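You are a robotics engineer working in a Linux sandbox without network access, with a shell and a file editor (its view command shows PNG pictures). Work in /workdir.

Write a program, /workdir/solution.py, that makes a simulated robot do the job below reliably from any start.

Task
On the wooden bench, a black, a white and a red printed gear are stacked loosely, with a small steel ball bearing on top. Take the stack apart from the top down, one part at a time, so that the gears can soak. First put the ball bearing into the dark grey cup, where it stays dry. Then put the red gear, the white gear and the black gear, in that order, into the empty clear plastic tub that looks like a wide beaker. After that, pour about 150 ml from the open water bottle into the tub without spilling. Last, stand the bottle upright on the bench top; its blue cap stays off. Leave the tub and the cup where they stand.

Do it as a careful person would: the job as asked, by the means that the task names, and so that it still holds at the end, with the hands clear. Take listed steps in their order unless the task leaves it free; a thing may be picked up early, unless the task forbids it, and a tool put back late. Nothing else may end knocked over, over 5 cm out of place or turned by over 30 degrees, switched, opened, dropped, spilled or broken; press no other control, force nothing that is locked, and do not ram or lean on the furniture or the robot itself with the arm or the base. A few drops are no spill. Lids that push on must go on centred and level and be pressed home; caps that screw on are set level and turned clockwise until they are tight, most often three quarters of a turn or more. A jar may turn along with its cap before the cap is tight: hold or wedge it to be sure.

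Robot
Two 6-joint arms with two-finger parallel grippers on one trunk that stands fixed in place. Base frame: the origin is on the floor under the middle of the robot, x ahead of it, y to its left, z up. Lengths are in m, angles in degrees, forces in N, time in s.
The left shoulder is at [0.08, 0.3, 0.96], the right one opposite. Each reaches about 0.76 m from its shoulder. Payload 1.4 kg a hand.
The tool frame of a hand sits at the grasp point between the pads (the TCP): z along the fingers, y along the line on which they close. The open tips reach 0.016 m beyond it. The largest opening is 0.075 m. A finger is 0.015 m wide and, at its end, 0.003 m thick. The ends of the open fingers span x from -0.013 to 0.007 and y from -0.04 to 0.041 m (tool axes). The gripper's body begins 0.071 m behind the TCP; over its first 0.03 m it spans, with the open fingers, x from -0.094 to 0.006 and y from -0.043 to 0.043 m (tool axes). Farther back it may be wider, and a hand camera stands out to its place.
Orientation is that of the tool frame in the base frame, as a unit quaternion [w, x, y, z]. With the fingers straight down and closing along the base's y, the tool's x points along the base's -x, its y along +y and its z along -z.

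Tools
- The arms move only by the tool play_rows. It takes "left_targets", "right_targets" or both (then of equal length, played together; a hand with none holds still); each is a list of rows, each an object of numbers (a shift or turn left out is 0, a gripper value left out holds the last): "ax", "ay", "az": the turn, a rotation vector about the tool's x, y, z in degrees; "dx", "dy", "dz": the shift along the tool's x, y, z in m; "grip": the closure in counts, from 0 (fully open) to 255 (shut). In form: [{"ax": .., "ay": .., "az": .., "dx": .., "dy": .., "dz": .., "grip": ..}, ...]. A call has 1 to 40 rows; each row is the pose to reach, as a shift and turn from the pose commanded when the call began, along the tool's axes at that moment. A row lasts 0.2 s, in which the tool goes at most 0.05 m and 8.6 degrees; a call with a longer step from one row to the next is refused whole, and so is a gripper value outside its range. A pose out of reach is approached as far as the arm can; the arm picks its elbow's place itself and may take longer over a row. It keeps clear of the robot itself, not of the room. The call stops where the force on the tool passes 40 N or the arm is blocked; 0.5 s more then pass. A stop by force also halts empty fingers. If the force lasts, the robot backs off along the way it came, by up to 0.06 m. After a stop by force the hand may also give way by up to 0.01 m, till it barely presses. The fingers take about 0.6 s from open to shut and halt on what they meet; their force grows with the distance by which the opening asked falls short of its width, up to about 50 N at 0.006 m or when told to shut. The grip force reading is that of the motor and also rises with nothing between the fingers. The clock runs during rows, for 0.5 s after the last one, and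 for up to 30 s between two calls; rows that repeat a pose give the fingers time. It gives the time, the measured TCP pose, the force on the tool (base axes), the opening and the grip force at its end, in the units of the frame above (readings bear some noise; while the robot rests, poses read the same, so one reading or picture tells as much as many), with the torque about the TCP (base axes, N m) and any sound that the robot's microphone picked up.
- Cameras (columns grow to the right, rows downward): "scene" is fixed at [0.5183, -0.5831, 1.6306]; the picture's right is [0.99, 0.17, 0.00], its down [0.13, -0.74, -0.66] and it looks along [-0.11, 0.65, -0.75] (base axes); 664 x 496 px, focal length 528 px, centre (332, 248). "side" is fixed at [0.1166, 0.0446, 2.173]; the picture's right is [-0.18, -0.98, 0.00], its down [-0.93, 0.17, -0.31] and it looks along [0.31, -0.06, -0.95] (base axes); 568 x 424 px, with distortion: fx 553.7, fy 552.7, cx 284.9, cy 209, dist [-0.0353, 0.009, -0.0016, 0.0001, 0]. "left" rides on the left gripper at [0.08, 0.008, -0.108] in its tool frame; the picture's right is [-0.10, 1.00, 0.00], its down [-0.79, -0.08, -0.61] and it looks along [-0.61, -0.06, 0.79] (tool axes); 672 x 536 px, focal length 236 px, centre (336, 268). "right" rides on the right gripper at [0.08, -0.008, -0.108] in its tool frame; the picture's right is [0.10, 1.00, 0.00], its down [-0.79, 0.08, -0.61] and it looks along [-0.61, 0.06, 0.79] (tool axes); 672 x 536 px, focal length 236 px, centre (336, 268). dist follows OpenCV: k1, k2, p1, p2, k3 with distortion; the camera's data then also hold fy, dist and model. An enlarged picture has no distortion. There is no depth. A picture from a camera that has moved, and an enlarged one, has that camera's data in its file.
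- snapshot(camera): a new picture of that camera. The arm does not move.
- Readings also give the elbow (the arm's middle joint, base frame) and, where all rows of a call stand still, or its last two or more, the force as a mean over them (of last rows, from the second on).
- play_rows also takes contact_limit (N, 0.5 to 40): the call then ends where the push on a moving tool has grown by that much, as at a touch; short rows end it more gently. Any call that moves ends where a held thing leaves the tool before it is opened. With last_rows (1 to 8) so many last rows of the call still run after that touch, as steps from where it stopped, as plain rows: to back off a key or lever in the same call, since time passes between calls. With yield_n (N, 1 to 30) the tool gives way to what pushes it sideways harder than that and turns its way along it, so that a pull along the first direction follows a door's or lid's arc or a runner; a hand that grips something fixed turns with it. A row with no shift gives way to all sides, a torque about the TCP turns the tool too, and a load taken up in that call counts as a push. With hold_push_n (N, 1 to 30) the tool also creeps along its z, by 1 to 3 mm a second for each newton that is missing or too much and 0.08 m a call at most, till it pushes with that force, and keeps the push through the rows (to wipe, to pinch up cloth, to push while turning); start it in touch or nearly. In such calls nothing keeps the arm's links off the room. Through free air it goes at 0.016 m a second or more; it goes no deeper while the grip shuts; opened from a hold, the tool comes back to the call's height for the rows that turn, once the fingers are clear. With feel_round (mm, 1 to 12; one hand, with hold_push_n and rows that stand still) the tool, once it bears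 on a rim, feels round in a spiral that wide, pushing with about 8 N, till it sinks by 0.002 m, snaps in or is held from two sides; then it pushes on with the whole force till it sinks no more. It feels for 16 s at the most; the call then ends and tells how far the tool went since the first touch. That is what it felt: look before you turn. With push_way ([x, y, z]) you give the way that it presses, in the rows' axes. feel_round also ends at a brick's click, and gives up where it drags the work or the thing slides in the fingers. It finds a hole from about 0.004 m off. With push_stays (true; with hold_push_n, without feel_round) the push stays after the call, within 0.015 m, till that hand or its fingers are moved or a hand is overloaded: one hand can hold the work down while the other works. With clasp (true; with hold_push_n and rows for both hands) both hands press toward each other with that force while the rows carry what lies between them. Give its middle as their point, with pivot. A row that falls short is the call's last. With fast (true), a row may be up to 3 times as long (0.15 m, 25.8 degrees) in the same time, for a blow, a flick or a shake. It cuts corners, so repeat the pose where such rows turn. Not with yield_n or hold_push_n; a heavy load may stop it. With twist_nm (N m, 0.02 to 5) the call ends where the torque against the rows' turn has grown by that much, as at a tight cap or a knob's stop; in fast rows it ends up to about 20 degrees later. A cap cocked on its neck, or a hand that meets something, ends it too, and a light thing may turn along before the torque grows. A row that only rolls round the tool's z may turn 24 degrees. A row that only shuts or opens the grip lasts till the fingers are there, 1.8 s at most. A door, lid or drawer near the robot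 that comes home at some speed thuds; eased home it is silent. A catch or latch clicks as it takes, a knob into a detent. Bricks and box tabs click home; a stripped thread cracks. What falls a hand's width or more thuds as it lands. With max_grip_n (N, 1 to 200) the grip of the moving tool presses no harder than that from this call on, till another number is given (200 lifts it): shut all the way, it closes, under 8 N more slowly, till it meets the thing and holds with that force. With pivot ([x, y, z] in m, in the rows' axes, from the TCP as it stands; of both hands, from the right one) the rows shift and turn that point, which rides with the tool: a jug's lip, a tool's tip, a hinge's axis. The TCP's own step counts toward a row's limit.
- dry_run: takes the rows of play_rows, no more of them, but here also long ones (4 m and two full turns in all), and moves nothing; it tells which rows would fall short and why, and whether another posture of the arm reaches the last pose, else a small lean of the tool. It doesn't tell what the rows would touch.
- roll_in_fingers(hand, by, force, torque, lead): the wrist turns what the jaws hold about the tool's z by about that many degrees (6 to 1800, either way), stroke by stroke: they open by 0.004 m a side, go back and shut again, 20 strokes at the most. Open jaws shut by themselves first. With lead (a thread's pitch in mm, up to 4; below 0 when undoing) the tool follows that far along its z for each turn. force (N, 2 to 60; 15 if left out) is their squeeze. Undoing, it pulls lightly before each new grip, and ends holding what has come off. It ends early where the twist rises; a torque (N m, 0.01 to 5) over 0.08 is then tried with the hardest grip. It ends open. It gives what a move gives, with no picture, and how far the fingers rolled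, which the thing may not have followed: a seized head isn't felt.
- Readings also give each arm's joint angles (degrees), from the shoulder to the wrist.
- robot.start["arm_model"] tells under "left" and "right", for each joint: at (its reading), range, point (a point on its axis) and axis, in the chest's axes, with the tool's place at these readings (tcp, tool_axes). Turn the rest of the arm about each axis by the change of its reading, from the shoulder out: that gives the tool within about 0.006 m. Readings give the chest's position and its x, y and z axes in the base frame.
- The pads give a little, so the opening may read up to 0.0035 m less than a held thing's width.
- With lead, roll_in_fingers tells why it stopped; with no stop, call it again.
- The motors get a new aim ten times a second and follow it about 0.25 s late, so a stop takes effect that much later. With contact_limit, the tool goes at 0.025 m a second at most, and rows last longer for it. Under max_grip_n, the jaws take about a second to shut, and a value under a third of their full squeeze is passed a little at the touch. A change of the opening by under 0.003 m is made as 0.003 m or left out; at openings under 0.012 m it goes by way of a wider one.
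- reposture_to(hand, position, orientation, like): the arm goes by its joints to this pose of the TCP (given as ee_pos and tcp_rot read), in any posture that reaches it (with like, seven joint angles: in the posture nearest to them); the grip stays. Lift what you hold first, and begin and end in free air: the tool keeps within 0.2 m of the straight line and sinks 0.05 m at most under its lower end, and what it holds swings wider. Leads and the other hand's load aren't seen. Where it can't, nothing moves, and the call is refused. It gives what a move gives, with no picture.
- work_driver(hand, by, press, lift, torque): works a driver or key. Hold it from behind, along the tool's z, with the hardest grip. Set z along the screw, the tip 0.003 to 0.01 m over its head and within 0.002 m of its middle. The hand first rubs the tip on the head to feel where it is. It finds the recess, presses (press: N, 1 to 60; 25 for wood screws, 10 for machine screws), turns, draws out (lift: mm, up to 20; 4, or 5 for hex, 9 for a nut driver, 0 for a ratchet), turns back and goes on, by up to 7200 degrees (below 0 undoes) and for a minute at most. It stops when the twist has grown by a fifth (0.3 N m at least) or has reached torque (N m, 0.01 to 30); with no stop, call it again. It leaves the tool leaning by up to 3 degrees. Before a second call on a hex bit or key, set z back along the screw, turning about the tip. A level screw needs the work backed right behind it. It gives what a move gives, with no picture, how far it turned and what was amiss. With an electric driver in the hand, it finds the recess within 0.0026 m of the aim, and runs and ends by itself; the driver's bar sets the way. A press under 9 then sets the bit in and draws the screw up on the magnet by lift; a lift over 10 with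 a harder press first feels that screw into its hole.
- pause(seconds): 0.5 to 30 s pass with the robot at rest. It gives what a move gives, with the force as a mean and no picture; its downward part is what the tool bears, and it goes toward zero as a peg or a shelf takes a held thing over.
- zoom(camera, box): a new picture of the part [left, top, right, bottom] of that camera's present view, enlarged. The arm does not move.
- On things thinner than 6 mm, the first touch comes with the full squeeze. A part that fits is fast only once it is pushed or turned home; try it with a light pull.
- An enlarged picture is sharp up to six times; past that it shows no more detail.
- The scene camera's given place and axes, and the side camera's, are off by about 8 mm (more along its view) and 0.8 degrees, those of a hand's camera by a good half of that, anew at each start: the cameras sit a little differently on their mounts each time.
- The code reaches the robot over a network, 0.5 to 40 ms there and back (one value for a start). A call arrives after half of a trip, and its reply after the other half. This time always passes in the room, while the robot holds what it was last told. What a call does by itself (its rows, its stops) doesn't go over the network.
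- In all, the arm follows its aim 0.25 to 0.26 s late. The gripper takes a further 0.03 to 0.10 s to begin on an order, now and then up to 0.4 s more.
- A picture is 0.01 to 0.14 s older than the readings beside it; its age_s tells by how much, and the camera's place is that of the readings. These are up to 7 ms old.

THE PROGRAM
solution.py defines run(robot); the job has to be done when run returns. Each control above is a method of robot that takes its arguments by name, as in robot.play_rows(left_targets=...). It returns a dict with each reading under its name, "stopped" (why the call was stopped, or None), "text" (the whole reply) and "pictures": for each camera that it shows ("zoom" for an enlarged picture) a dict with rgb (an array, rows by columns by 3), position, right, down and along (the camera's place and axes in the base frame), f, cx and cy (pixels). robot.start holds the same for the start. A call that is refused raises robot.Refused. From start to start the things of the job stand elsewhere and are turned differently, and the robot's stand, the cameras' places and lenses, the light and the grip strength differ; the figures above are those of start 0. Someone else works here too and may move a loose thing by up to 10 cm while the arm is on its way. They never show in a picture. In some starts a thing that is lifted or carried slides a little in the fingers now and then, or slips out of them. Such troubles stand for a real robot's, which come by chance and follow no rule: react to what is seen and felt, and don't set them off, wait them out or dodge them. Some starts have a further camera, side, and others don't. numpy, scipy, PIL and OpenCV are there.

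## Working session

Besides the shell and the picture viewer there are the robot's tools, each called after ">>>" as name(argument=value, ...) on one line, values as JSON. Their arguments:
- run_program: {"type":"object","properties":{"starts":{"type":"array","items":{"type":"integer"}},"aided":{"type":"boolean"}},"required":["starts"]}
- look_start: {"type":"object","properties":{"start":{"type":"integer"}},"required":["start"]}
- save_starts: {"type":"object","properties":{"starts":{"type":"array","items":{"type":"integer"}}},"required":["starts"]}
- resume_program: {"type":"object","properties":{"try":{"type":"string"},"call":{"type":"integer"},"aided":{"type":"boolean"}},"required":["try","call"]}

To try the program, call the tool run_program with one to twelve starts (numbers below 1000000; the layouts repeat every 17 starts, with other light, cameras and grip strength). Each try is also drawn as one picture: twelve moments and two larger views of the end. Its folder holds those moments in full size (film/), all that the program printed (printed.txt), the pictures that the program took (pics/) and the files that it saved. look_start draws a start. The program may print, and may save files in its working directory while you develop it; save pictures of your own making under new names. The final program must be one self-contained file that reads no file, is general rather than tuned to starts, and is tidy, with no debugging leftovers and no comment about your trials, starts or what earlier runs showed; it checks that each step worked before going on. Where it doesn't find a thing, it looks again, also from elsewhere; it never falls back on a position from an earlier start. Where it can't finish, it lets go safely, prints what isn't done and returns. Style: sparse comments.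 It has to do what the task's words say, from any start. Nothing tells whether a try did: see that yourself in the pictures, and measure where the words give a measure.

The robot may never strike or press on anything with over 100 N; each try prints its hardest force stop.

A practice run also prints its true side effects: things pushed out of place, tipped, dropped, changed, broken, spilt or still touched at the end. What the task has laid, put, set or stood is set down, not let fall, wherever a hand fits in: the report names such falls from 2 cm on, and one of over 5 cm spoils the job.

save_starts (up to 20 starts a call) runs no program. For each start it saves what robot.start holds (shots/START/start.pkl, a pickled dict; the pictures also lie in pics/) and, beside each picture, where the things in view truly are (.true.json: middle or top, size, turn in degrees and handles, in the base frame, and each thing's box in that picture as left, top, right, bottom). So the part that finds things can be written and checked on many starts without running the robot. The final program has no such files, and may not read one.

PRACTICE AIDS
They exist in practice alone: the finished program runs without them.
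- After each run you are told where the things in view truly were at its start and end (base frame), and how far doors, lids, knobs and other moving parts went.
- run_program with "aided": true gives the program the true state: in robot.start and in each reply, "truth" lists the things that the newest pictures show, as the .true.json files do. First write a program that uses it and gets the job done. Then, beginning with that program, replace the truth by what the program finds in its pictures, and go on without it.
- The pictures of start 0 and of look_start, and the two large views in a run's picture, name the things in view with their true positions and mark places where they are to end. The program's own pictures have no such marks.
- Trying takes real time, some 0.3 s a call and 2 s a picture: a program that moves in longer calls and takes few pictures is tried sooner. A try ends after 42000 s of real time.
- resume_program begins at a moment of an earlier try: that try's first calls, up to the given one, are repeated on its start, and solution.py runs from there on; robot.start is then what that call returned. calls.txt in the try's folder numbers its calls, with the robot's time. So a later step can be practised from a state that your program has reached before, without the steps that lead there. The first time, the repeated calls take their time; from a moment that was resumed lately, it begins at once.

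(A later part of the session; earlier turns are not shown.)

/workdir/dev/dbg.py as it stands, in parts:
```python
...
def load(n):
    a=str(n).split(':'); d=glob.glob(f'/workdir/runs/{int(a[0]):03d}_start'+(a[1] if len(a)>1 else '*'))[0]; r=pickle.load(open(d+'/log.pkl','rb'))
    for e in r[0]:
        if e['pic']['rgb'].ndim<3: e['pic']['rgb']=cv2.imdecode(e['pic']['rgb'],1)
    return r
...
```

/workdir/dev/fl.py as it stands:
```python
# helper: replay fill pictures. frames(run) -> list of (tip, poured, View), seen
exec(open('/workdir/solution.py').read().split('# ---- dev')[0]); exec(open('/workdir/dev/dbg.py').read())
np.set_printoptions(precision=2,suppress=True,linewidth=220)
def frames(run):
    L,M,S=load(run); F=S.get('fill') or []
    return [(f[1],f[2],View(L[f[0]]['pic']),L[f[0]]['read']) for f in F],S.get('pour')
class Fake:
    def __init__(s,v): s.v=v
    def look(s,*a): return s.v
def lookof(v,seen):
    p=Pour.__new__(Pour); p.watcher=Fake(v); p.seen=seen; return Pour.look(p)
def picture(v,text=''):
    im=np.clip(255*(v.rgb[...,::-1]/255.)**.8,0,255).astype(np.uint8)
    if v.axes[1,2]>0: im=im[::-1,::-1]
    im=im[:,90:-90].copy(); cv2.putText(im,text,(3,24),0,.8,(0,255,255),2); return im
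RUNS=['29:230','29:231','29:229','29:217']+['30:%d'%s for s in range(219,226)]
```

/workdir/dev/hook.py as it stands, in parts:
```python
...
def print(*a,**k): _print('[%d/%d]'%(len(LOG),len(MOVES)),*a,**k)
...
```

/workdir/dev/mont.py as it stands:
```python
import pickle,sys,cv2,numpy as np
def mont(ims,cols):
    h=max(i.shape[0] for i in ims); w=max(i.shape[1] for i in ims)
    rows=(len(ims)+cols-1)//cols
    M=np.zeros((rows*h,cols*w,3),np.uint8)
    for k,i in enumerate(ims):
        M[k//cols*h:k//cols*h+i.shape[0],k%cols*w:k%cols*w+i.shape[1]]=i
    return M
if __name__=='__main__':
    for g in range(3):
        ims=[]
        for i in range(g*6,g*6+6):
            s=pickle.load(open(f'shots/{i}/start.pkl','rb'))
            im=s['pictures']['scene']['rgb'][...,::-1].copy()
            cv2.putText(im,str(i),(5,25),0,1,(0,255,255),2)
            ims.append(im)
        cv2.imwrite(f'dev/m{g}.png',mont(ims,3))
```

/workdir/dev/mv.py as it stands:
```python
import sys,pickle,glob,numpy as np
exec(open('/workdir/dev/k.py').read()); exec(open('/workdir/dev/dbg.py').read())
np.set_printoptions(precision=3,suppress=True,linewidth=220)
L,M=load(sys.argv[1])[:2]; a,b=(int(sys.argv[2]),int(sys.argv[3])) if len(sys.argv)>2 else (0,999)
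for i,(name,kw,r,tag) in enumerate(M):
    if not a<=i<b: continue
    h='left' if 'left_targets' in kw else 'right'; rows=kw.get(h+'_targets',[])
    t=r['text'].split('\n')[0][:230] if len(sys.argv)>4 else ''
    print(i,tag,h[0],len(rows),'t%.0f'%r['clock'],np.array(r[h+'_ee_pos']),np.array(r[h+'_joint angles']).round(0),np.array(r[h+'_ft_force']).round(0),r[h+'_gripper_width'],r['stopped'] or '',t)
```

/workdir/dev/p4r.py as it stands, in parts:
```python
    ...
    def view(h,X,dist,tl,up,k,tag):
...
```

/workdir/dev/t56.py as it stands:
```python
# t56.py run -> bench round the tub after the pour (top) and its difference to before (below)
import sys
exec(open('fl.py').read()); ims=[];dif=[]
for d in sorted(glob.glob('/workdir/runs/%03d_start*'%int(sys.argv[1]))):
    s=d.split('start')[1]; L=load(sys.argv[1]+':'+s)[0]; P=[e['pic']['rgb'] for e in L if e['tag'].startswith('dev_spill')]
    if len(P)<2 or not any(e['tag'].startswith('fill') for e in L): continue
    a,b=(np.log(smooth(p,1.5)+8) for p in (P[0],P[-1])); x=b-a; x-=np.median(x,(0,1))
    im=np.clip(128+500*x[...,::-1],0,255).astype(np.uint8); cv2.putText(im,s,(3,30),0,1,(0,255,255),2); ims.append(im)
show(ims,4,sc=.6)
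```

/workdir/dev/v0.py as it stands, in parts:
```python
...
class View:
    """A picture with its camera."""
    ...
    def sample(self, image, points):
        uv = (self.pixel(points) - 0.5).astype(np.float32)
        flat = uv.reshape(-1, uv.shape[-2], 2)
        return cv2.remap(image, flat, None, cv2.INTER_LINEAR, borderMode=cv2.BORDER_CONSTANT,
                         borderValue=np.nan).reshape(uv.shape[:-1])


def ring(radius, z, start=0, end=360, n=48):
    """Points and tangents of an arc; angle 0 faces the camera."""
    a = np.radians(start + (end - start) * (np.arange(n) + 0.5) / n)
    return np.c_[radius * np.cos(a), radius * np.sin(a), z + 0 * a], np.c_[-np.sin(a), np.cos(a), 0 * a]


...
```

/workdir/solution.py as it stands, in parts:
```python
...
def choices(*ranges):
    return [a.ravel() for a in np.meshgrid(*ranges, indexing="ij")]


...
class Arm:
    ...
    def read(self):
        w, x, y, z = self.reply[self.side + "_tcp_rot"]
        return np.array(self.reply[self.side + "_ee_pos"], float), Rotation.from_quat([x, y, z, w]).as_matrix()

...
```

View /workdir/dev/a.png

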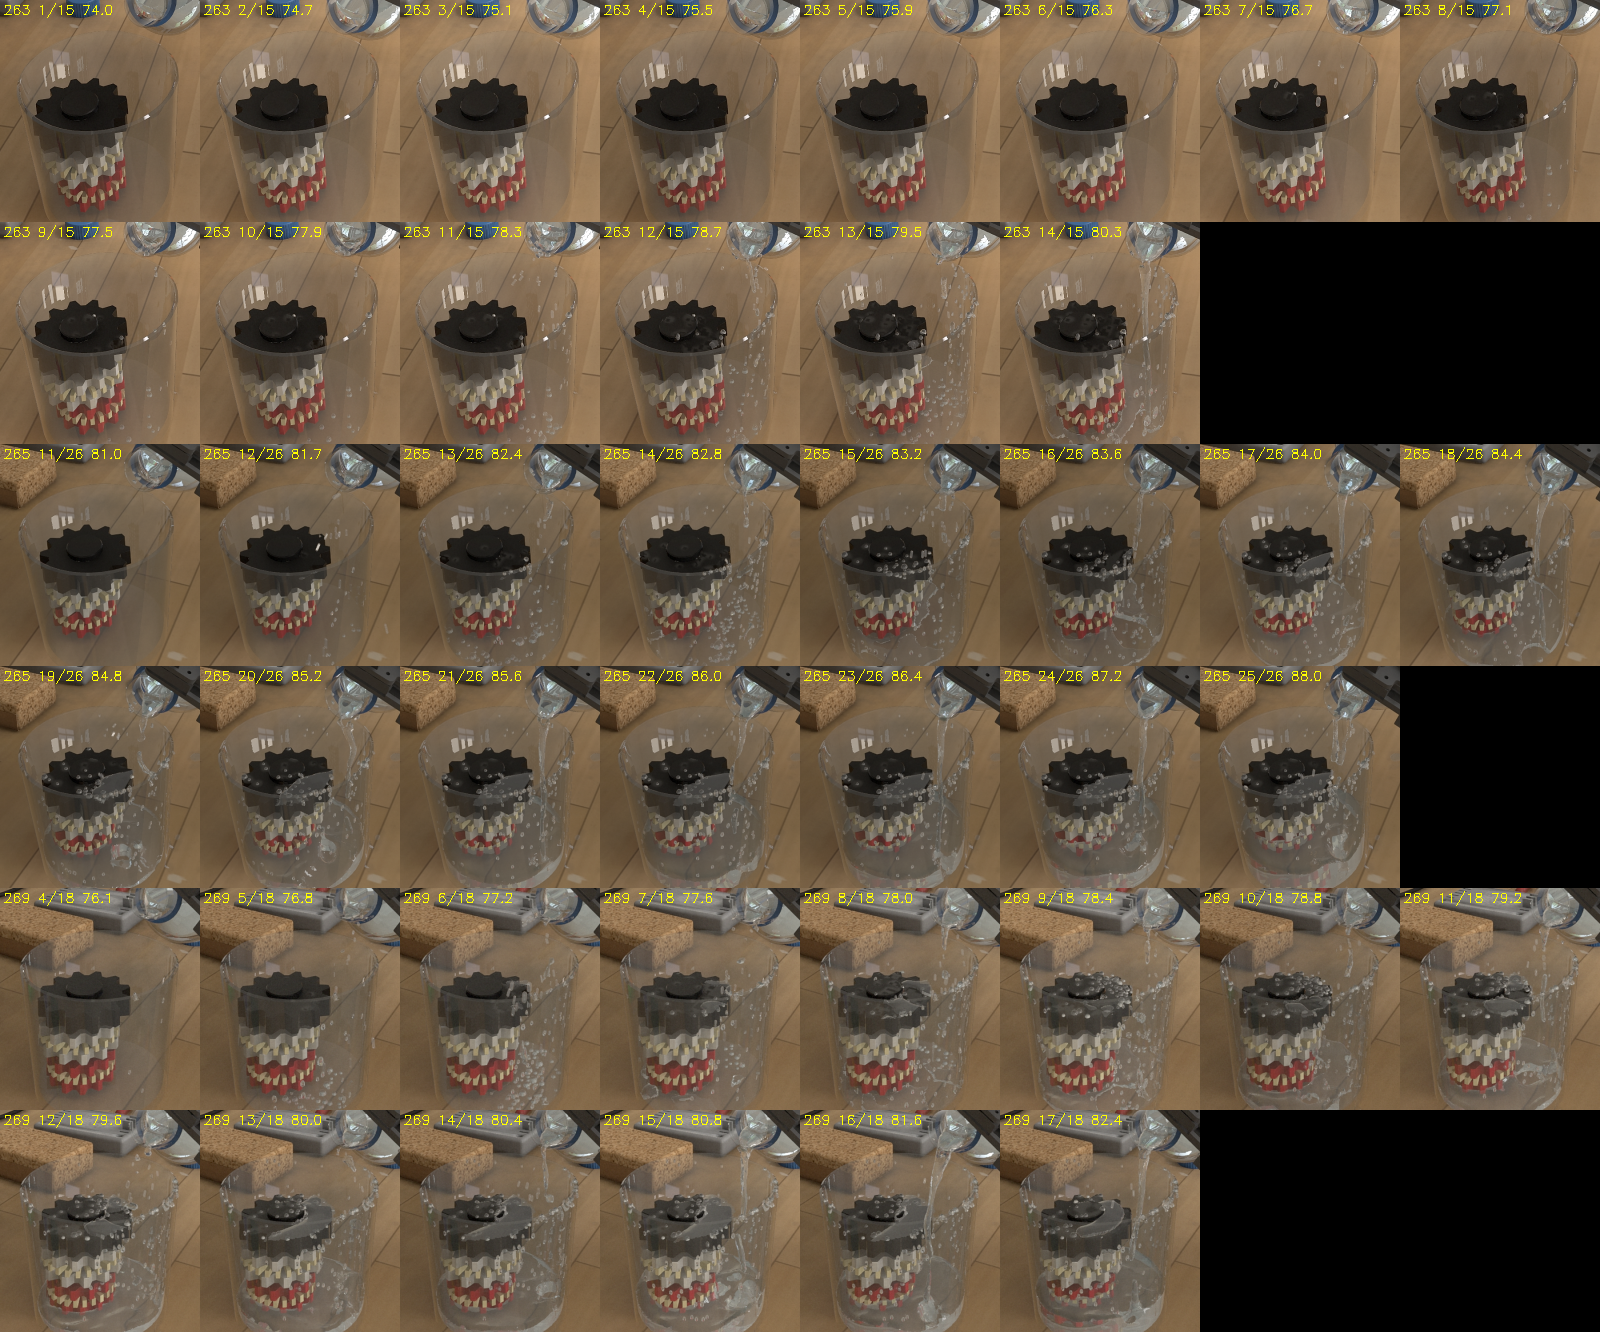

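```bash
cd /workdir/dev; python t56.py 42; python mv.py 42:263 136 150
```

```text
Traceback (most recent call last):
  File "/workdir/dev/mv.py", line 9, in <module>
    print(i,tag,h[0],len(rows),'t%.0f'%r['clock'],np.array(r[h+'_ee_pos']),np.array(r[h+'_joint angles']).round(0),np.array(r[h+'_ft_force']).round(0),r[h+'_gripper_width'],r['stopped'] or '',t)
                                       ~^^^^^^^^^
KeyError: 'clock'
```

View /workdir/dev/a.png

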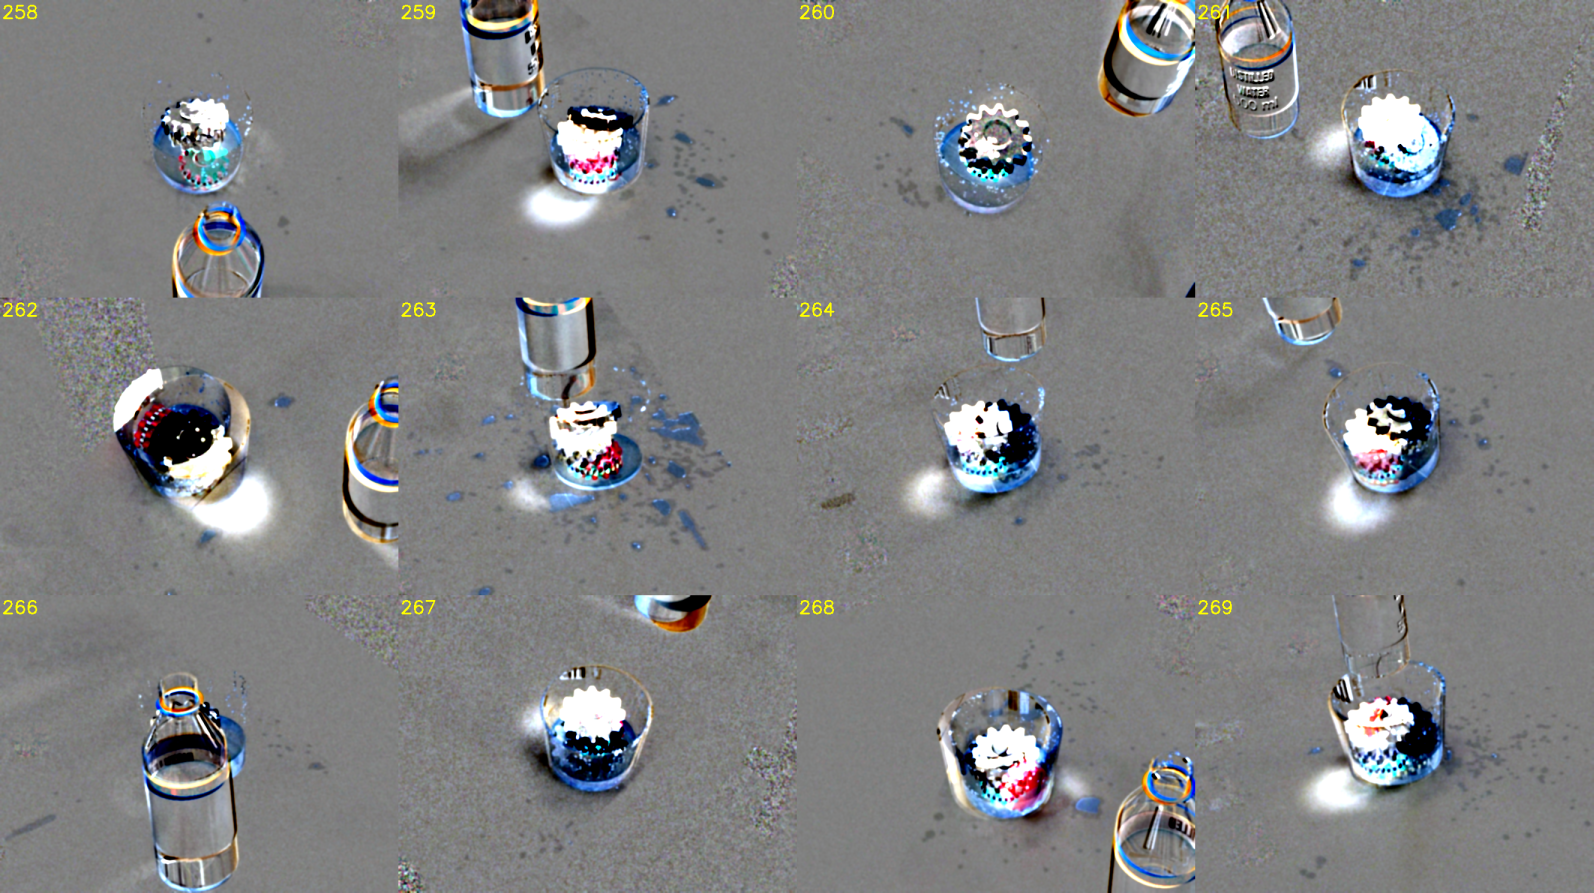

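```bash
cd /workdir/dev; head -3 ../runs/038_start256/printed.txt | cut -c1-700; grep -h gauge ../runs/03[16]_*/printed.txt; cat t21.py; python - <<'EOF'
import pickle
L,M,S=pickle.load(open('/workdir/runs/042_start266/log.pkl','rb'))
T=L[-1]['T']
for n in ('clear soak tub','distilled water bottle'): print(T[n])
print([k for k in M[-1][2]])
EOF
```

```text
['stopped', 'text', 'clock', 'left_ee_pos', 'left_tcp_rot', 'left_ft_force', 'left_mean force', 'left_ft_torque', 'left_gripper_width', 'left_grasp_force', 'left_joint angles', 'left_elbow', 'right_ee_pos', 'right_tcp_rot', 'right_ft_force', 'right_mean force', 'right_ft_torque', 'right_gripper_width', 'right_grasp_force', 'right_joint angles', 'right_elbow', 'chest position', 'chest axes', 'truth', 'pictures']
{'name': 'ball bearing', 'centre': [0.521, 0.183, 0.857], 'size': [0.022, 0.022, 0.007], 'yaw': -148.0, 'tilt': 180, 'foot_top_z': [0.854, 0.861]}
384.3 ([448.0, -57.0, 890.0], -83.0, 1) ([452.0, -18.0, 879.0], -7.0, 90) ([448.0, -44.0, 888.0], -85.0, 0)
[98/129] gauge: dry fit 0.44 top 87.6 est 150 read 133
[96/148] gauge: dry fit 0.48 top 95.2 est 148 read 146
[92/132] gauge: dry fit 0.36 top 88.8 est 155 read 162
[98/144] gauge: dry fit 0.38 top 95.6 est 163 read 154
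[89/154] gauge: dry fit 0.43 top 90.0 est 157 read 152
[99/162] gauge: dry fit 0.44 top 91.2 est 155 read 152
[116/155] gauge: dry fit 0.44 top 90.4 est 155 read 136
[99/131] gauge: dry fit 0.40 top 88.8 est 158 read 86
[111/144] gauge: dry fit 0.40 top 92.2 est 156 read 144
[93/159] gauge: dry fit 0.44 top 93.6 est 159 read 154
[93/143] gauge: dry fit 0.43 top 94.0 est 162 read 160
[94/160] gauge: dry fit 0.34 top 92.4 est 159 read 149
[87/147] gauge: dry fit 0.30 top 86.4 est 149 read 133
[96/144] gauge: dry fit 0.46 top 97.6 est 157 read 152
[89/149] gauge: dry fit 0.34 top 88.0 est 159 read 138
[93/152] gauge: dry fit 0.41 top 91.2 est 159 read 157
[93/134] gauge: dry fit 0.47 top 91.6 est 149 read 138
import sys
exec(open('/workdir/solution.py').read().split('# ---- dev')[0]); exec(open('/workdir/dev/dbg.py').read())
exec(open('t8.py').read().split("if __name__")[0].split('\n',1)[1])
ims=[]
for run in sys.argv[1:]:
    L=load(run)[0]; idx=[i for i,e in enumerate(L) if e['tag']=='find bottle' and e['cam']=='scene']
    lev=[i for i,e in enumerate(L) if e['tag'].startswith('dev_level') and e.get('fits')]
    for i in (idx[0],(lev or idx)[-1]):
        n,g,f,A,s=L[i]['fits'][0]; im=unwrap(View(L[i]['pic']),f,A,lambda z:.0315+0*z,135,225,.02,.13,n=110); ims.append(im)
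        cv2.putText(im,run,(30,430),0,.5,(0,0,255),2)
show(ims,14)
{'name': 'clear soak tub', 'centre': [0.442, -0.21, 0.888], 'size': [0.1, 0.098, 0.075], 'yaw': 77.0, 'tilt': 0, 'foot_top_z': [0.85, 0.925]}
{'name': 'distilled water bottle', 'centre': [0.524, -0.089, 0.944], 'size': [0.066, 0.066, 0.188], 'yaw': -4.0, 'tilt': 0, 'foot_top_z': [0.85, 1.038]}
['stopped', 'text', 'clock', 'left_ee_pos', 'left_tcp_rot', 'left_ft_force', 'left_ft_torque', 'left_gripper_width', 'left_grasp_force', 'left_joint angles', 'left_elbow', 'right_ee_pos', 'right_tcp_rot', 'right_ft_force', 'right_ft_torque', 'right_gripper_width', 'right_grasp_force', 'right_joint angles', 'right_elbow', "right joints allow a turn about the tool's z of", 'chest position', 'chest axes']
```

```bash
cd /workdir/dev; sed -n '/^def on_level/,$p' v0.py; cat > t65.py <<'EOF'
# colour share of each gear in see_pile pictures, before / after its release
import sys
exec(open('/workdir/solution.py').read().split('# ---- dev')[0]); exec(open('/workdir/dev/dbg.py').read())
COL={'red':('red',.6),'white':('pale',.45),'black':('dark',.9)}
def share(view,foot,part):
    layer,step=COL[part]; im=view.layer(layer,2.0)
    inside=np.concatenate([ring(r,z,n=24)[0] for r,z in zip(*choices((.01,.02,.03),(.01,.03,.05)))])
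    usual=np.nanmedian(view.sample(im,foot+ring(.052,.03)[0]))
    return np.mean(view.sample(im,foot+inside)-usual>step)
res={}
for d in sorted(glob.glob('/workdir/runs/0[34]*/log.pkl')):
    run=d.split('/')[3]; 
    if run[:3] in('033','034'): continue
    L=pickle.load(open(d,'rb'))[0]; foot=None; stage=0
    for i,e in enumerate(L):
        if e['tag'].startswith('come_over') and e.get('fits') and e['fits'][0][0]=='tub':
            foot=e['fits'][0][2]; part=e['tag'].split()[1] if e['tag'].split()[1]!='tub' else None; put=False; last=i
        if e['tag'].startswith('put') and 'bearing' not in e['tag']: put=e['tag'].split()[1]; before=i-1
        if e['tag'].startswith('see_pile') and foot is not None and put:
            out=[]
            for k in (before,i):
                p=dict(L[k]['pic']); p['rgb']=cv2.imdecode(p['rgb'],1); out.append(share(View(p),foot,put))
            res.setdefault(put,[]).append((*out,run,i)); put=False
for n,r in res.items():
    print(n,len(r),'before max',[(round(x[0],2),x[2],x[3]) for x in sorted(r)[-3:]],'after min',[(round(x[1],2),x[2],x[3]) for x in sorted(r,key=lambda x:x[1])[:4]],'median %.2f'%np.median([x[1] for x in r]))
EOF
python t65.py
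```

```text
def on_level(view, shape, guess, reach, depth, lean):
    """Fits a shape that stands as high as the guess. Gives the fit's score, cut if the size is wrong, and the foot."""
    foot, axes, fit = locate(view, shape, guess, reach=reach, depth=depth, lean=lean)
    ray = foot + shape.middle * axes[:, 2] - view.eye
    found = view.eye + ray * (guess[2] + shape.middle - view.eye[2]) / ray[2] - shape.middle * UP
    return fit * np.interp(norm(found - foot), [0.055, 0.08], [1, 0.5]), found


def search(view, shape, z, count=3):
    """The likeliest feet of a shape that stands at this height anywhere on the front of the bench."""
    feet, scores = [], []
    for x, y in zip(*choices((0.36, 0.57), np.arange(-0.48, 0.4, 0.16))):
        grain = max(shape.grain, 1.2 * norm(view.eye - [x + 0.1, y + 0.08, z]) / view.f)
        tile = np.c_[(*choices(np.arange(x, x + 0.21, grain), np.arange(y, y + 0.16, grain), [z]),)]
        uv = view.pixel(tile + shape.middle * UP)
        tile = tile[((uv > 0) & (uv < view.size)).all(-1)]
        if len(tile):
            feet.append(tile)
            scores.append(shape.rate(view, tile + shape.middle * UP, np.eye(3)[None], 0.7 * grain))
    if not feet:
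        return []
    feet, scores = np.concatenate(feet), np.concatenate(scores)
    return [feet[i] for i in peaks(feet, scores, shape.size / 2, count)]
red 12 before max [(np.float64(0.0), '042_start266', 46), (np.float64(0.0), '042_start264', 30), (np.float64(0.0), '042_start263', 28)] after min [(np.float64(0.15), '042_start262', 30), (np.float64(0.23), '042_start269', 28), (np.float64(0.25), '042_start259', 30), (np.float64(0.29), '042_start265', 28)] median 0.36
white 12 before max [(np.float64(0.0), '042_start259', 44), (np.float64(0.0), '042_start268', 42), (np.float64(0.0), '042_start267', 42)] after min [(np.float64(0.36), '042_start261', 44), (np.float64(0.38), '042_start269', 42), (np.float64(0.41), '042_start259', 44), (np.float64(0.42), '042_start258', 44)] median 0.48
black 12 before max [(np.float64(0.0), '042_start260', 58), (np.float64(0.0), '042_start265', 56), (np.float64(0.01), '042_start258', 58)] after min [(np.float64(0.37), '042_start259', 58), (np.float64(0.37), '042_start267', 56), (np.float64(0.4), '042_start264', 58), (np.float64(0.4), '042_start261', 58)] median 0.43/workdir/dev/t65.py:8: RuntimeWarning: All-NaN slice encountered
  usual=np.nanmedian(view.sample(im,foot+ring(.052,.03)[0]))
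```

```bash
cd /workdir/dev; cat mk.sh; wc -l k.py v0.py s.py a.py pl.py j2.py po.py j3.py; cat j3.py
```

```text
#!/bin/sh
# mk.sh [extra dev files...]  -> solution.py
cd /workdir/dev; cat k.py v0.py s.py a.py pl.py j2.py po.py j3.py "$@" > ../solution.py; python3 -m py_compile ../solution.py
  191 k.py
  180 v0.py
   55 s.py
  182 a.py
   61 pl.py
  201 j2.py
  133 po.py
  375 j3.py
 1378 total


# ---------------------------------------------------------------- the job

ASIDE, TILT = choices(np.arange(-80, 81, 5), np.arange(20, 56, 2.5))
AHEAD = {"cup": (-0.001, 0.006, 0.011, 0.014), "tub": (0.013, 0.013, 0.013, 0.013)}
BEST_TILT = {"cup": 25, "tub": 38}
BOTTLE_SAG = np.array([0, 1.4, 1.7, 2.8, 0, 0])


def slant_cost(part, dip):
    """The price of letting go with the part's far edge dipped by so many degrees."""
    if part == "bearing":
        return 0.0002 * np.abs(dip)
    return 0.0004 * np.abs(dip) + 0.003 * np.abs(dip - np.clip(dip, 0, 11 if part == "white" else 0))


class Job(Bench):

    def rest(self, vessel):
        """How high a vessel is filled with parts."""
        return 0.004 + sum(SIZES[name][0][1] for name, into in self.done.items() if into == vessel)

    def release_spots(self, part, vessel, R, middle):
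        """The TCP's places from the vessel's foot for letting go of a part whose middle is held so, and the part's falls.

        The fingers get deepest with the part at the far wall, which also steadies the pile.
        """
        (radius, height), rest = SIZES[part][0], self.rest(vessel)
        wall = inner_radius(vessel, rest) - radius
        ahead = np.interp(norm(R[:, :2, 2]), [0.34, 0.5, 0.64, 0.77], AHEAD[vessel])[:, None] * unit(R[..., 2] * [1, 1, 0])
        goal = self.pile.get(vessel, ahead)
        if vessel in self.pile and norm(goal) > wall - 0.007:
            goal = unit(goal) * wall
        spots = goal + (rest + height / 2) * UP - (R @ middle[..., None])[..., 0]
        fall = deepest(vessel, place(spots * [1, 1, 0], R, finger_points(2 * radius + 0.003))) - spots[:, 2]
        return spots + np.maximum(fall - 0.005, -0.008)[:, None] * UP, fall

    def rate_releases(self, arm, part, vessel, R, middle):
        spots, fall = self.release_spots(part, vessel, R, middle)
        stops = self.at[vessel] + arm.offset + np.stack([spots, spots * [1, 1, 0] + 0.135 * UP], 1)
        R = R[:, None] @ turn(1, [0, -9])
        score = self.rate_poses(arm, stops, R, opening=2 * SIZES[part][0][0] + 0.004, within=(vessel,), skip=(part,))
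        return score - np.maximum(fall, -0.007) - 5 * np.maximum(fall - 0.04, 0)

    def plan_release(self, arm, part, vessel, middle, gripped):
        """The tool axes, as they will be read, that keep the part as flat as it lay when the axes read gripped."""
        tilt = np.degrees(np.arccos(-gripped[2, 2]))
        straight = bearing_of(self.at[vessel] - shoulder(arm.side))
        tilts = np.where(np.abs(TILT - tilt) <= 1.25, tilt, TILT)
        R = turn(2, straight + ASIDE - bearing_of(gripped[:, 2])) @ gripped @ turn(1, tilt - tilts)
        score = self.rate_releases(arm, part, vessel, arm.lean @ R, middle) - slant_cost(part, tilt - tilts)
        i = np.argmax(score - 0.00004 * np.abs(ASIDE))
        if score[i] < -0.5:
            raise Trouble(f"the {arm.side} hand doesn't reach the {vessel}")
        return R[i]

    def plan_grasp(self, arm, part, vessel):
        """The tool axes for a grasp after which the part can be laid flat into the vessel."""
        R = facing(bearing_of(self.at[vessel] - shoulder(arm.side)) + ASIDE, TILT - 2.5)
        middle = ((SIZES[part][0][1] / 2 * UP - over(np.zeros(3), part, R, 0))[:, None] @ R)[:, 0]
        later = (self.rate_releases(arm, part, vessel, R, middle) - slant_cost(part, TILT[:, None] - TILT)).max(1)
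        foot = self.at[part] + arm.offset
        pile = [name for name in PARTS if name in self.at and norm((self.at[name] - self.at[part])[:2]) < 0.03]
        R = facing(bearing_of(foot - shoulder(arm.side)) + ASIDE, TILT)
        stops = np.stack([over(foot, part, R, up) for up in (0, 0.035, 0.065)], 1)
        score = later + self.rate_poses(arm, stops, R[:, None], opening=GAPE[part], within=pile)
        i = self.best(score - 0.0003 * np.abs(TILT - BEST_TILT[vessel]) - 0.00004 * np.abs(ASIDE))
        return score[i], arm, R[i]

    def close_on(self, arm, name, force, balls):
        """Grips a thing that is covered by these balls."""
        p, R = arm.pose()
        arm.grip(0, max_grip_n=force)
        self.check_hold(arm, name)
        arm.home, arm.load = (name, p, R), np.c_[(balls[:, :3] - p) @ R, balls[:, 3]]

    def check_hold(self, arm, name):
        if not -0.008 < arm.width() - 2 * SIZES[name][0][0] < 0.002:
            raise Slipped(f"the fingers don't hold the {name}")

    def take(self, arm, part, R):
        """Grips a part and lifts it. Gives its middle in the tool's axes, and these axes as they were read."""
        radius, height = SIZES[part][0]
        arm.grip(GAPE[part])
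        self.travel(arm, over(self.at[part] + arm.offset, part, R, 0.065), R)
        for up, reach in ((0.035, 0.05), (0.014, 0.012), (0, 0.008), (0, 0.006)):
            try:
                if up > 0 or part != "bearing" or R[2, 2] < -0.85:
                    foot = self.sight(arm, part, reach, depth=max(0.012, 0.7 * reach), lean=3.0 if reach > 0.02 else 2.0,
                                      trust=(0.6, 0.6) if part == "bearing" else (0.5, 0))
            except Lost:
                if up > 0:
                    raise
            arm.way_out = GAPE[part], over(foot, part, R, 0.065), R
            miss = arm.settle(over(foot, part, R, up), R, 0.001 if up < 0.02 else 0.003, tries=10 if reach < 0.007 else 3)
        if miss > 0.0035:
            raise Trouble(f"the {arm.side} hand doesn't come to rest at the {part}")
        self.close_on(arm, part, 20, np.r_[foot + height / 2 * UP, radius + 0.003][None])
        _, p, gripped = arm.home
        arm.slide(p + 0.025 * UP, gripped, 0.5)
        arm.slide(arm.way_out[1], gripped, 0.5)
        self.check_hold(arm, part)
        arm.way_out = None
        return (foot + height / 2 * UP - p) @ gripped, arm.lean.T @ gripped

    def see_held(self, arm, part, middle, gripped):
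        """The held part's middle as the hand's camera sees it now."""
        (p, R), half = arm.pose(), SIZES[part][0][1] / 2
        view, axes = arm.look(p + R @ middle, 0.045), arm.read()[1] @ gripped.T
        foot, axes, fit = locate(view, SHAPES[part], p + R @ middle - half * axes[:, 2], axes, 0.006, 0.002, 2.0)
        return (foot + half * axes[:, 2] - p) @ R if fit > 0.3 else middle

    def see_pile(self, arm, vessel, foot):
        """Looks for the topmost gear in a vessel. Gives how far it lies from where it was thought to, if it is seen."""
        inside = [name for name in PARTS[:3] if self.done.get(name) == vessel]
        if not inside:
            return None
        guess = foot + (self.rest(vessel) - SIZES[inside[0]][0][1]) * UP
        view = arm.look(guess + 0.01 * UP, 0.055)
        fit, found = on_level(view, SHAPES[inside[0]], guess, 0.018, 0.004, 2.0)
        if fit < 0.22:
            return None
        off, ahead = (found - foot - self.pile[vessel]) * [1, 1, 0], unit((found - view.eye) * [1, 1, 0])
        if abs(off @ ahead) < 0.001 + 0.004 * len(inside):
            off -= (off @ ahead) * ahead
        self.pile[vessel] = self.pile[vessel] + off
        return norm(off)

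    def stop_over(self, arm, part, vessel, axes, middle, foot, height):
        """The pose at this height over a vessel from which a part goes down clear of the rim."""
        R = arm.lean @ axes
        spot = self.release_spots(part, vessel, R[None], middle)[0][0]
        inward, leaned = np.interp(height - spot[2], [0.01, 0.025], [0.75, 0.5]), R @ turn(1, -np.arange(13))
        p = foot + (inward * (spot + R @ middle) - leaned @ middle) * [1, 1, 0] + height * UP
        i = np.argmax(np.minimum(arm.joints(p, leaned)[1], 8))
        return p[i], leaned[i]

    def come_over(self, arm, part, vessel, middle, gripped):
        """Carries a part to just above its vessel, which is sought anew if it isn't there."""
        for k in range(5):
            axes = self.plan_release(arm, part, vessel, middle, gripped)
            self.travel(arm, *self.stop_over(arm, part, vessel, axes, middle, self.at[vessel] + arm.offset, 0.135), 0.7)
            try:
                foot = self.sight(arm, vessel, 0.04, lean=3.0)
                arm.settle(*self.stop_over(arm, part, vessel, axes, middle, foot, 0.12), 0.0015)
                foot = self.sight(arm, vessel, 0.012, least=0.17 - 0.03 * k)
                if (self.see_pile(arm, vessel, foot) or 0) < 0.008:
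                    return foot, axes
            except Moved:
                continue
            except Lost:
                arm.offset = arm.offset * UP
                self.find(vessel, arms=[arm])
        raise Trouble(f"the {arm.side} hand doesn't get over the {vessel}")

    def put(self, arm, part, vessel, middle, gripped):
        """Lays a part into a vessel and draws the hand out. Gives the vessel's foot."""
        foot, axes = self.come_over(arm, part, vessel, middle, gripped)
        middle, R = self.see_held(arm, part, middle, gripped), arm.lean @ axes
        spot = self.release_spots(part, vessel, R[None], middle)[0][0]
        arm.way_out = 2 * SIZES[part][0][0] + 0.002, *self.stop_over(arm, part, vessel, axes, middle, foot, 0.135)
        arm.settle(*self.stop_over(arm, part, vessel, axes, middle, foot, spot[2] + 0.026), 0.0015, tries=1)
        arm.settle(*self.stop_over(arm, part, vessel, axes, middle, foot, spot[2] + 0.011), 0.001, 0.3, tries=7)
        arm.slide(foot + spot, R, 0.15, gain=0)
        self.check_hold(arm, part)
        self.let_go(arm, 2 * SIZES[part][0][0])
        arm.home, arm.load = None, arm.load[:0]
        self.pile[vessel] = (spot + R @ middle) * [1, 1, 0]
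        self.draw_back(arm)
        return foot

    def let_go(self, arm, width):
        """Opens the fingers inside a vessel, higher up where its rim is in their way, and leaves them free of it."""
        for _ in range(6):
            if arm.grip(width + 0.005) > width + 0.004:
                return
            arm.grip(0, max_grip_n=200)
            p, R = arm.pose()
            arm.slide(p - 0.004 * R[:, 2], R, 0.3, gain=0)
        raise Trouble("the fingers have no room to open")

    def move_part(self, part, vessel):
        """Moves a part into a vessel and makes sure that it is there."""
        if part in self.done:
            return
        self.survey()
        score, arm, R = max((self.plan_grasp(arm, part, vessel) for arm in self.arms), key=lambda plan: plan[0])
        if score < -0.5:
            raise Trouble(f"no arm can take the {part} to the {vessel}")
        held = self.take(arm, part, R)
        home, searchers = self.at.pop(part), []
        try:
            foot = self.put(arm, part, vessel, *held)
            self.done[part] = vessel
            sure = part == "bearing" or self.see_pile(arm, vessel, foot) is not None
        except Trouble as trouble:
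            p, R = arm.pose()
            off = norm((p + R @ held[0] - self.at[vessel] - arm.offset)[:2])
            if off > 0.08 or (arm.home and arm.grip(0) > 0.01):
                self.at[part] = home
                raise
            print(trouble)
            self.done[part], sure = vessel, part == "bearing" and off < 0.02
            searchers = [arm, self.other(arm)] if off > 0.025 else []
            self.pile.setdefault(vessel, np.zeros(3))
        self.recover()
        if not sure and self.astray(part, vessel, searchers):
            del self.done[part]
            raise Trouble(f"the {part} isn't in the {vessel}")

    def plan_bottle(self, arm):
        foot = self.at["bottle"] + arm.offset
        straight = bearing_of(foot - shoulder(arm.side))
        heading, tilt = choices(straight + np.arange(-70, 71, 5), [62, 65, 68, 71, 74])
        R = facing(heading, tilt)
        stops = np.stack([beside(foot, R, back) for back in (0.09, 0.045, 0)] + [beside(foot + 0.11 * UP, R, 0)], 1)
        score = self.rate_poses(arm, stops, R[:, None], opening=OPEN, skip=("bottle",))
        score -= 0.0005 * np.abs(tilt - 68) + 0.00005 * np.abs(heading - straight)
        i = self.best(score)
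        R = facing(0, tilt[i])
        return score[i] + self.plan_pour(arm, (beside(0, R, 0), R))[0], arm, facing(heading[i], tilt[i])

    def take_bottle(self, arm, R):
        """Grips the bottle and lifts it. Gives the tool's pose in the bottle's axes."""
        arm.grip(OPEN)
        self.travel(arm, beside(self.at["bottle"] + arm.offset, R, 0.09) + 0.02 * UP, R)
        for back, reach, trust in ((0.07, 0.04, 0.7), (0.05, 0.012, 0.5), (0.03, 0.01, 0), (0, 0.008, 0)):
            foot = self.sight(arm, "bottle", reach, lean=3.0 if reach > 0.02 else 1.5, trust=(trust, trust), least=0.14)
            arm.way_out = OPEN, beside(foot, R, 0.09), R
            arm.settle(beside(foot, R, back), R, 0.0015 if back < 0.06 else 0.004)
        self.close_on(arm, "bottle", 40, BOTTLE_BALLS + np.r_[foot, 0])
        _, p, R = arm.home
        arm.follow([arm.goal - BOTTLE_SAG], 0.3, gain=0)
        for up in (0.03, 0.11):
            arm.slide(p + up * UP, R, 0.4)
            self.check_hold(arm, "bottle")
        slid = self.slid(arm, "bottle")
        if slid > 0.012:
            raise Slipped("the bottle has slid down in the fingers")
        arm.way_out = None
        axes = turn(2, -bearing_of(R[:, 2]))
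        return axes @ (p - foot) + slid * UP, axes @ R

    def slid(self, arm, name):
        """How far an upright thing has slid down in the fingers. At a hub or a neck their opening tells it."""
        if name in PARTS:
            return 0.012 if arm.width() < 1.5 * SIZES[name][0][0] else 0.0
        if arm.width() < 0.056:
            return np.interp(arm.width(), [0.028, 0.056], [0.078, 0.045])
        (p, R), band, slides = arm.pose(), SHAPES["band"], np.arange(-0.01, 0.05, 0.001)
        fits = band.rate(arm.look(p, 10), p - beside(0, R, 0) + (band.middle - slides[:, None]) * UP, np.eye(3)[None], 0.003)
        return slides[np.argmax(fits)] if fits.max() > 0.2 else 0.0

    def set_down(self, arm):
        """Sets what the hand holds down where it came from, and lets go."""
        name, p, R = arm.home
        here, p = arm.pose()[0], p + self.slid(arm, name) * UP
        top = max(here[2], p[2] + 0.11)
        for stop in (np.r_[here[:2], top], np.r_[p[:2], top])[2 * (norm((here - p)[:2]) < 0.02):]:
            arm.slide(stop, R if stop[0] == p[0] else None, 0.5)
        arm.home, arm.load = None, arm.load[:0]
        if name == "bottle":
            arm.way_out = OPEN, p + beside(0, R, 0.09) - beside(0, R, 0), R
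            arm.settle(p + 0.012 * UP, R, 0.003, tries=2)
            arm.slide(p - 0.004 * UP, R, 0.3)
            arm.follow([arm.goal + 0.6 * BOTTLE_SAG], 0.3, gain=0)
        else:
            arm.way_out = GAPE[name], p + 0.065 * UP, R
            for up, within in ((0.015, 0.003), (0, 0.001)):
                if arm.width() > 0.01:
                    arm.settle(p + up * UP, R, within, tries=2)

    def gap(self):
        """The bearing at which there is most room between the gears and the tub's wall."""
        return bearing_of(-self.pile["tub"])

    def plan_pour(self, arm, hold):
        """The bearing of the pour and the hand's turn about the bottle."""
        s = 1 if arm.side == "right" else -1
        way, spin = choices(s * np.arange(30, 151, 10), s * np.arange(-60, 21, 5))
        tub = self.at["tub"] + arm.offset
        p, R = pour_path(tub, self.gap(), way, spin, hold, [0, 20, 40, 55, 70, 80, 90, 102])
        bottle = place(p, R, (np.r_[BOTTLE_BALLS[:, :3], [1.1 * NECK]] - hold[0]) @ hold[1])
        room = gap_to_posts(bottle[..., :-1, :], BOTTLE_BALLS[:, 3], self.posts(arm, ("bottle", "tub"))).min(-1)
        margin = arm.joints(p, R)[1].min(-1)
        score = self.rate_poses(arm, p, R, opening=0.063, skip=("bottle", "tub")) + 3 * np.minimum(room - 0.02, 0)
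        score += 0.001 * np.minimum(margin, 12) - (bottle[:, -2, -1, 2] - tub[2] - 0.1)
        score -= 0.0001 * np.abs(way - 90 * s) + 0.0002 * np.abs(spin)
        i = np.argmax(score)
        return score[i], way[i], spin[i]

    def water(self):
        """Takes the bottle, pours what is still wanted and stands the bottle down again."""
        if self.poured > ENOUGH:
            return
        self.survey()
        score, arm, R = max(map(self.plan_bottle, self.arms), key=lambda plan: plan[0])
        if score < -0.5:
            raise Trouble("no arm can take the bottle")
        hold = self.take_bottle(arm, R)
        home, watcher = self.at.pop("bottle"), self.other(arm)
        try:
            pour = self.line_up(arm, watcher, hold)
            try:
                pour.aim()
                pour.fill()
            finally:
                self.poured = pour.poured
                pour.tip_to(0, 0.5)
        finally:
            self.at["bottle"] = home
        self.recover()

    def line_up(self, arm, watcher, hold):
        """Carries the bottle to the tub and brings the other hand's camera to watch."""
        for _ in range(4):
            score, *plan = self.plan_pour(arm, hold)
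            if score < -0.5:
                break
            pour = Pour(arm, watcher, self.at["tub"] + arm.offset, self.gap(), *plan, hold, self.poured)
            arm.slide(*(pose[0] for pose in pour.poses([0])), 0.5)
            self.watch(watcher, self.at["tub"] + 0.04 * UP, 42, pour.way + 180, pour.rate_views)
            pour.seen = watcher.measure(SHAPES["tub"], self.at["tub"] + watcher.offset, 0.045, 0.025, 3.5, (1, 1), 0.12)
            if pour.seen is not None:
                self.see_pile(watcher, "tub", pour.seen)
                pour.gap = self.gap()
                return pour
            self.park(watcher)
            self.find("tub", arms=[watcher])
        raise Trouble("the bottle can't be lined up with the tub")

    def check_bottle(self):
        self.recover()
        self.find("bottle")

    def prepare(self):
        for arm in self.arms:
            self.rise(arm)
            self.park(arm)
            arm.find_fingers()

    def recover(self):
        """Sets down what is still held and parks both hands."""
        for arm in sorted(self.arms, key=lambda arm: bool(arm.home)):
            if arm.home and arm.grip(0) > 0.01:
                self.set_down(arm)
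            arm.home, arm.load = None, arm.load[:0]
            self.park(arm)

    def attempt(self, step, *arguments):
        """Runs a step; after trouble the hands let go safely and it begins anew."""
        for self.setbacks in range(7):
            try:
                if self.setbacks:
                    self.recover()
                if self.setbacks < 6:
                    step(*arguments)
                    return True
            except (Trouble, self.robot.Refused) as trouble:
                print(trouble)
        return False


def run(robot):
    job = Job(robot)
    steps = [("get the hands ready", job.prepare),
             ("put the bearing into the cup", job.move_part, "bearing", "cup"),
             *((f"put the {gear} gear into the tub", job.move_part, gear, "tub") for gear in ("red", "white", "black")),
             ("pour the water", job.water), ("stand the bottle upright", job.check_bottle)]
    for i, (_, *step) in enumerate(steps):
        if not job.attempt(*step):
            print("Not done: " + "; ".join(words for words, *_ in steps[i:]))
            return
    print(f"Done, with about {job.poured:.0f} ml poured.")
```

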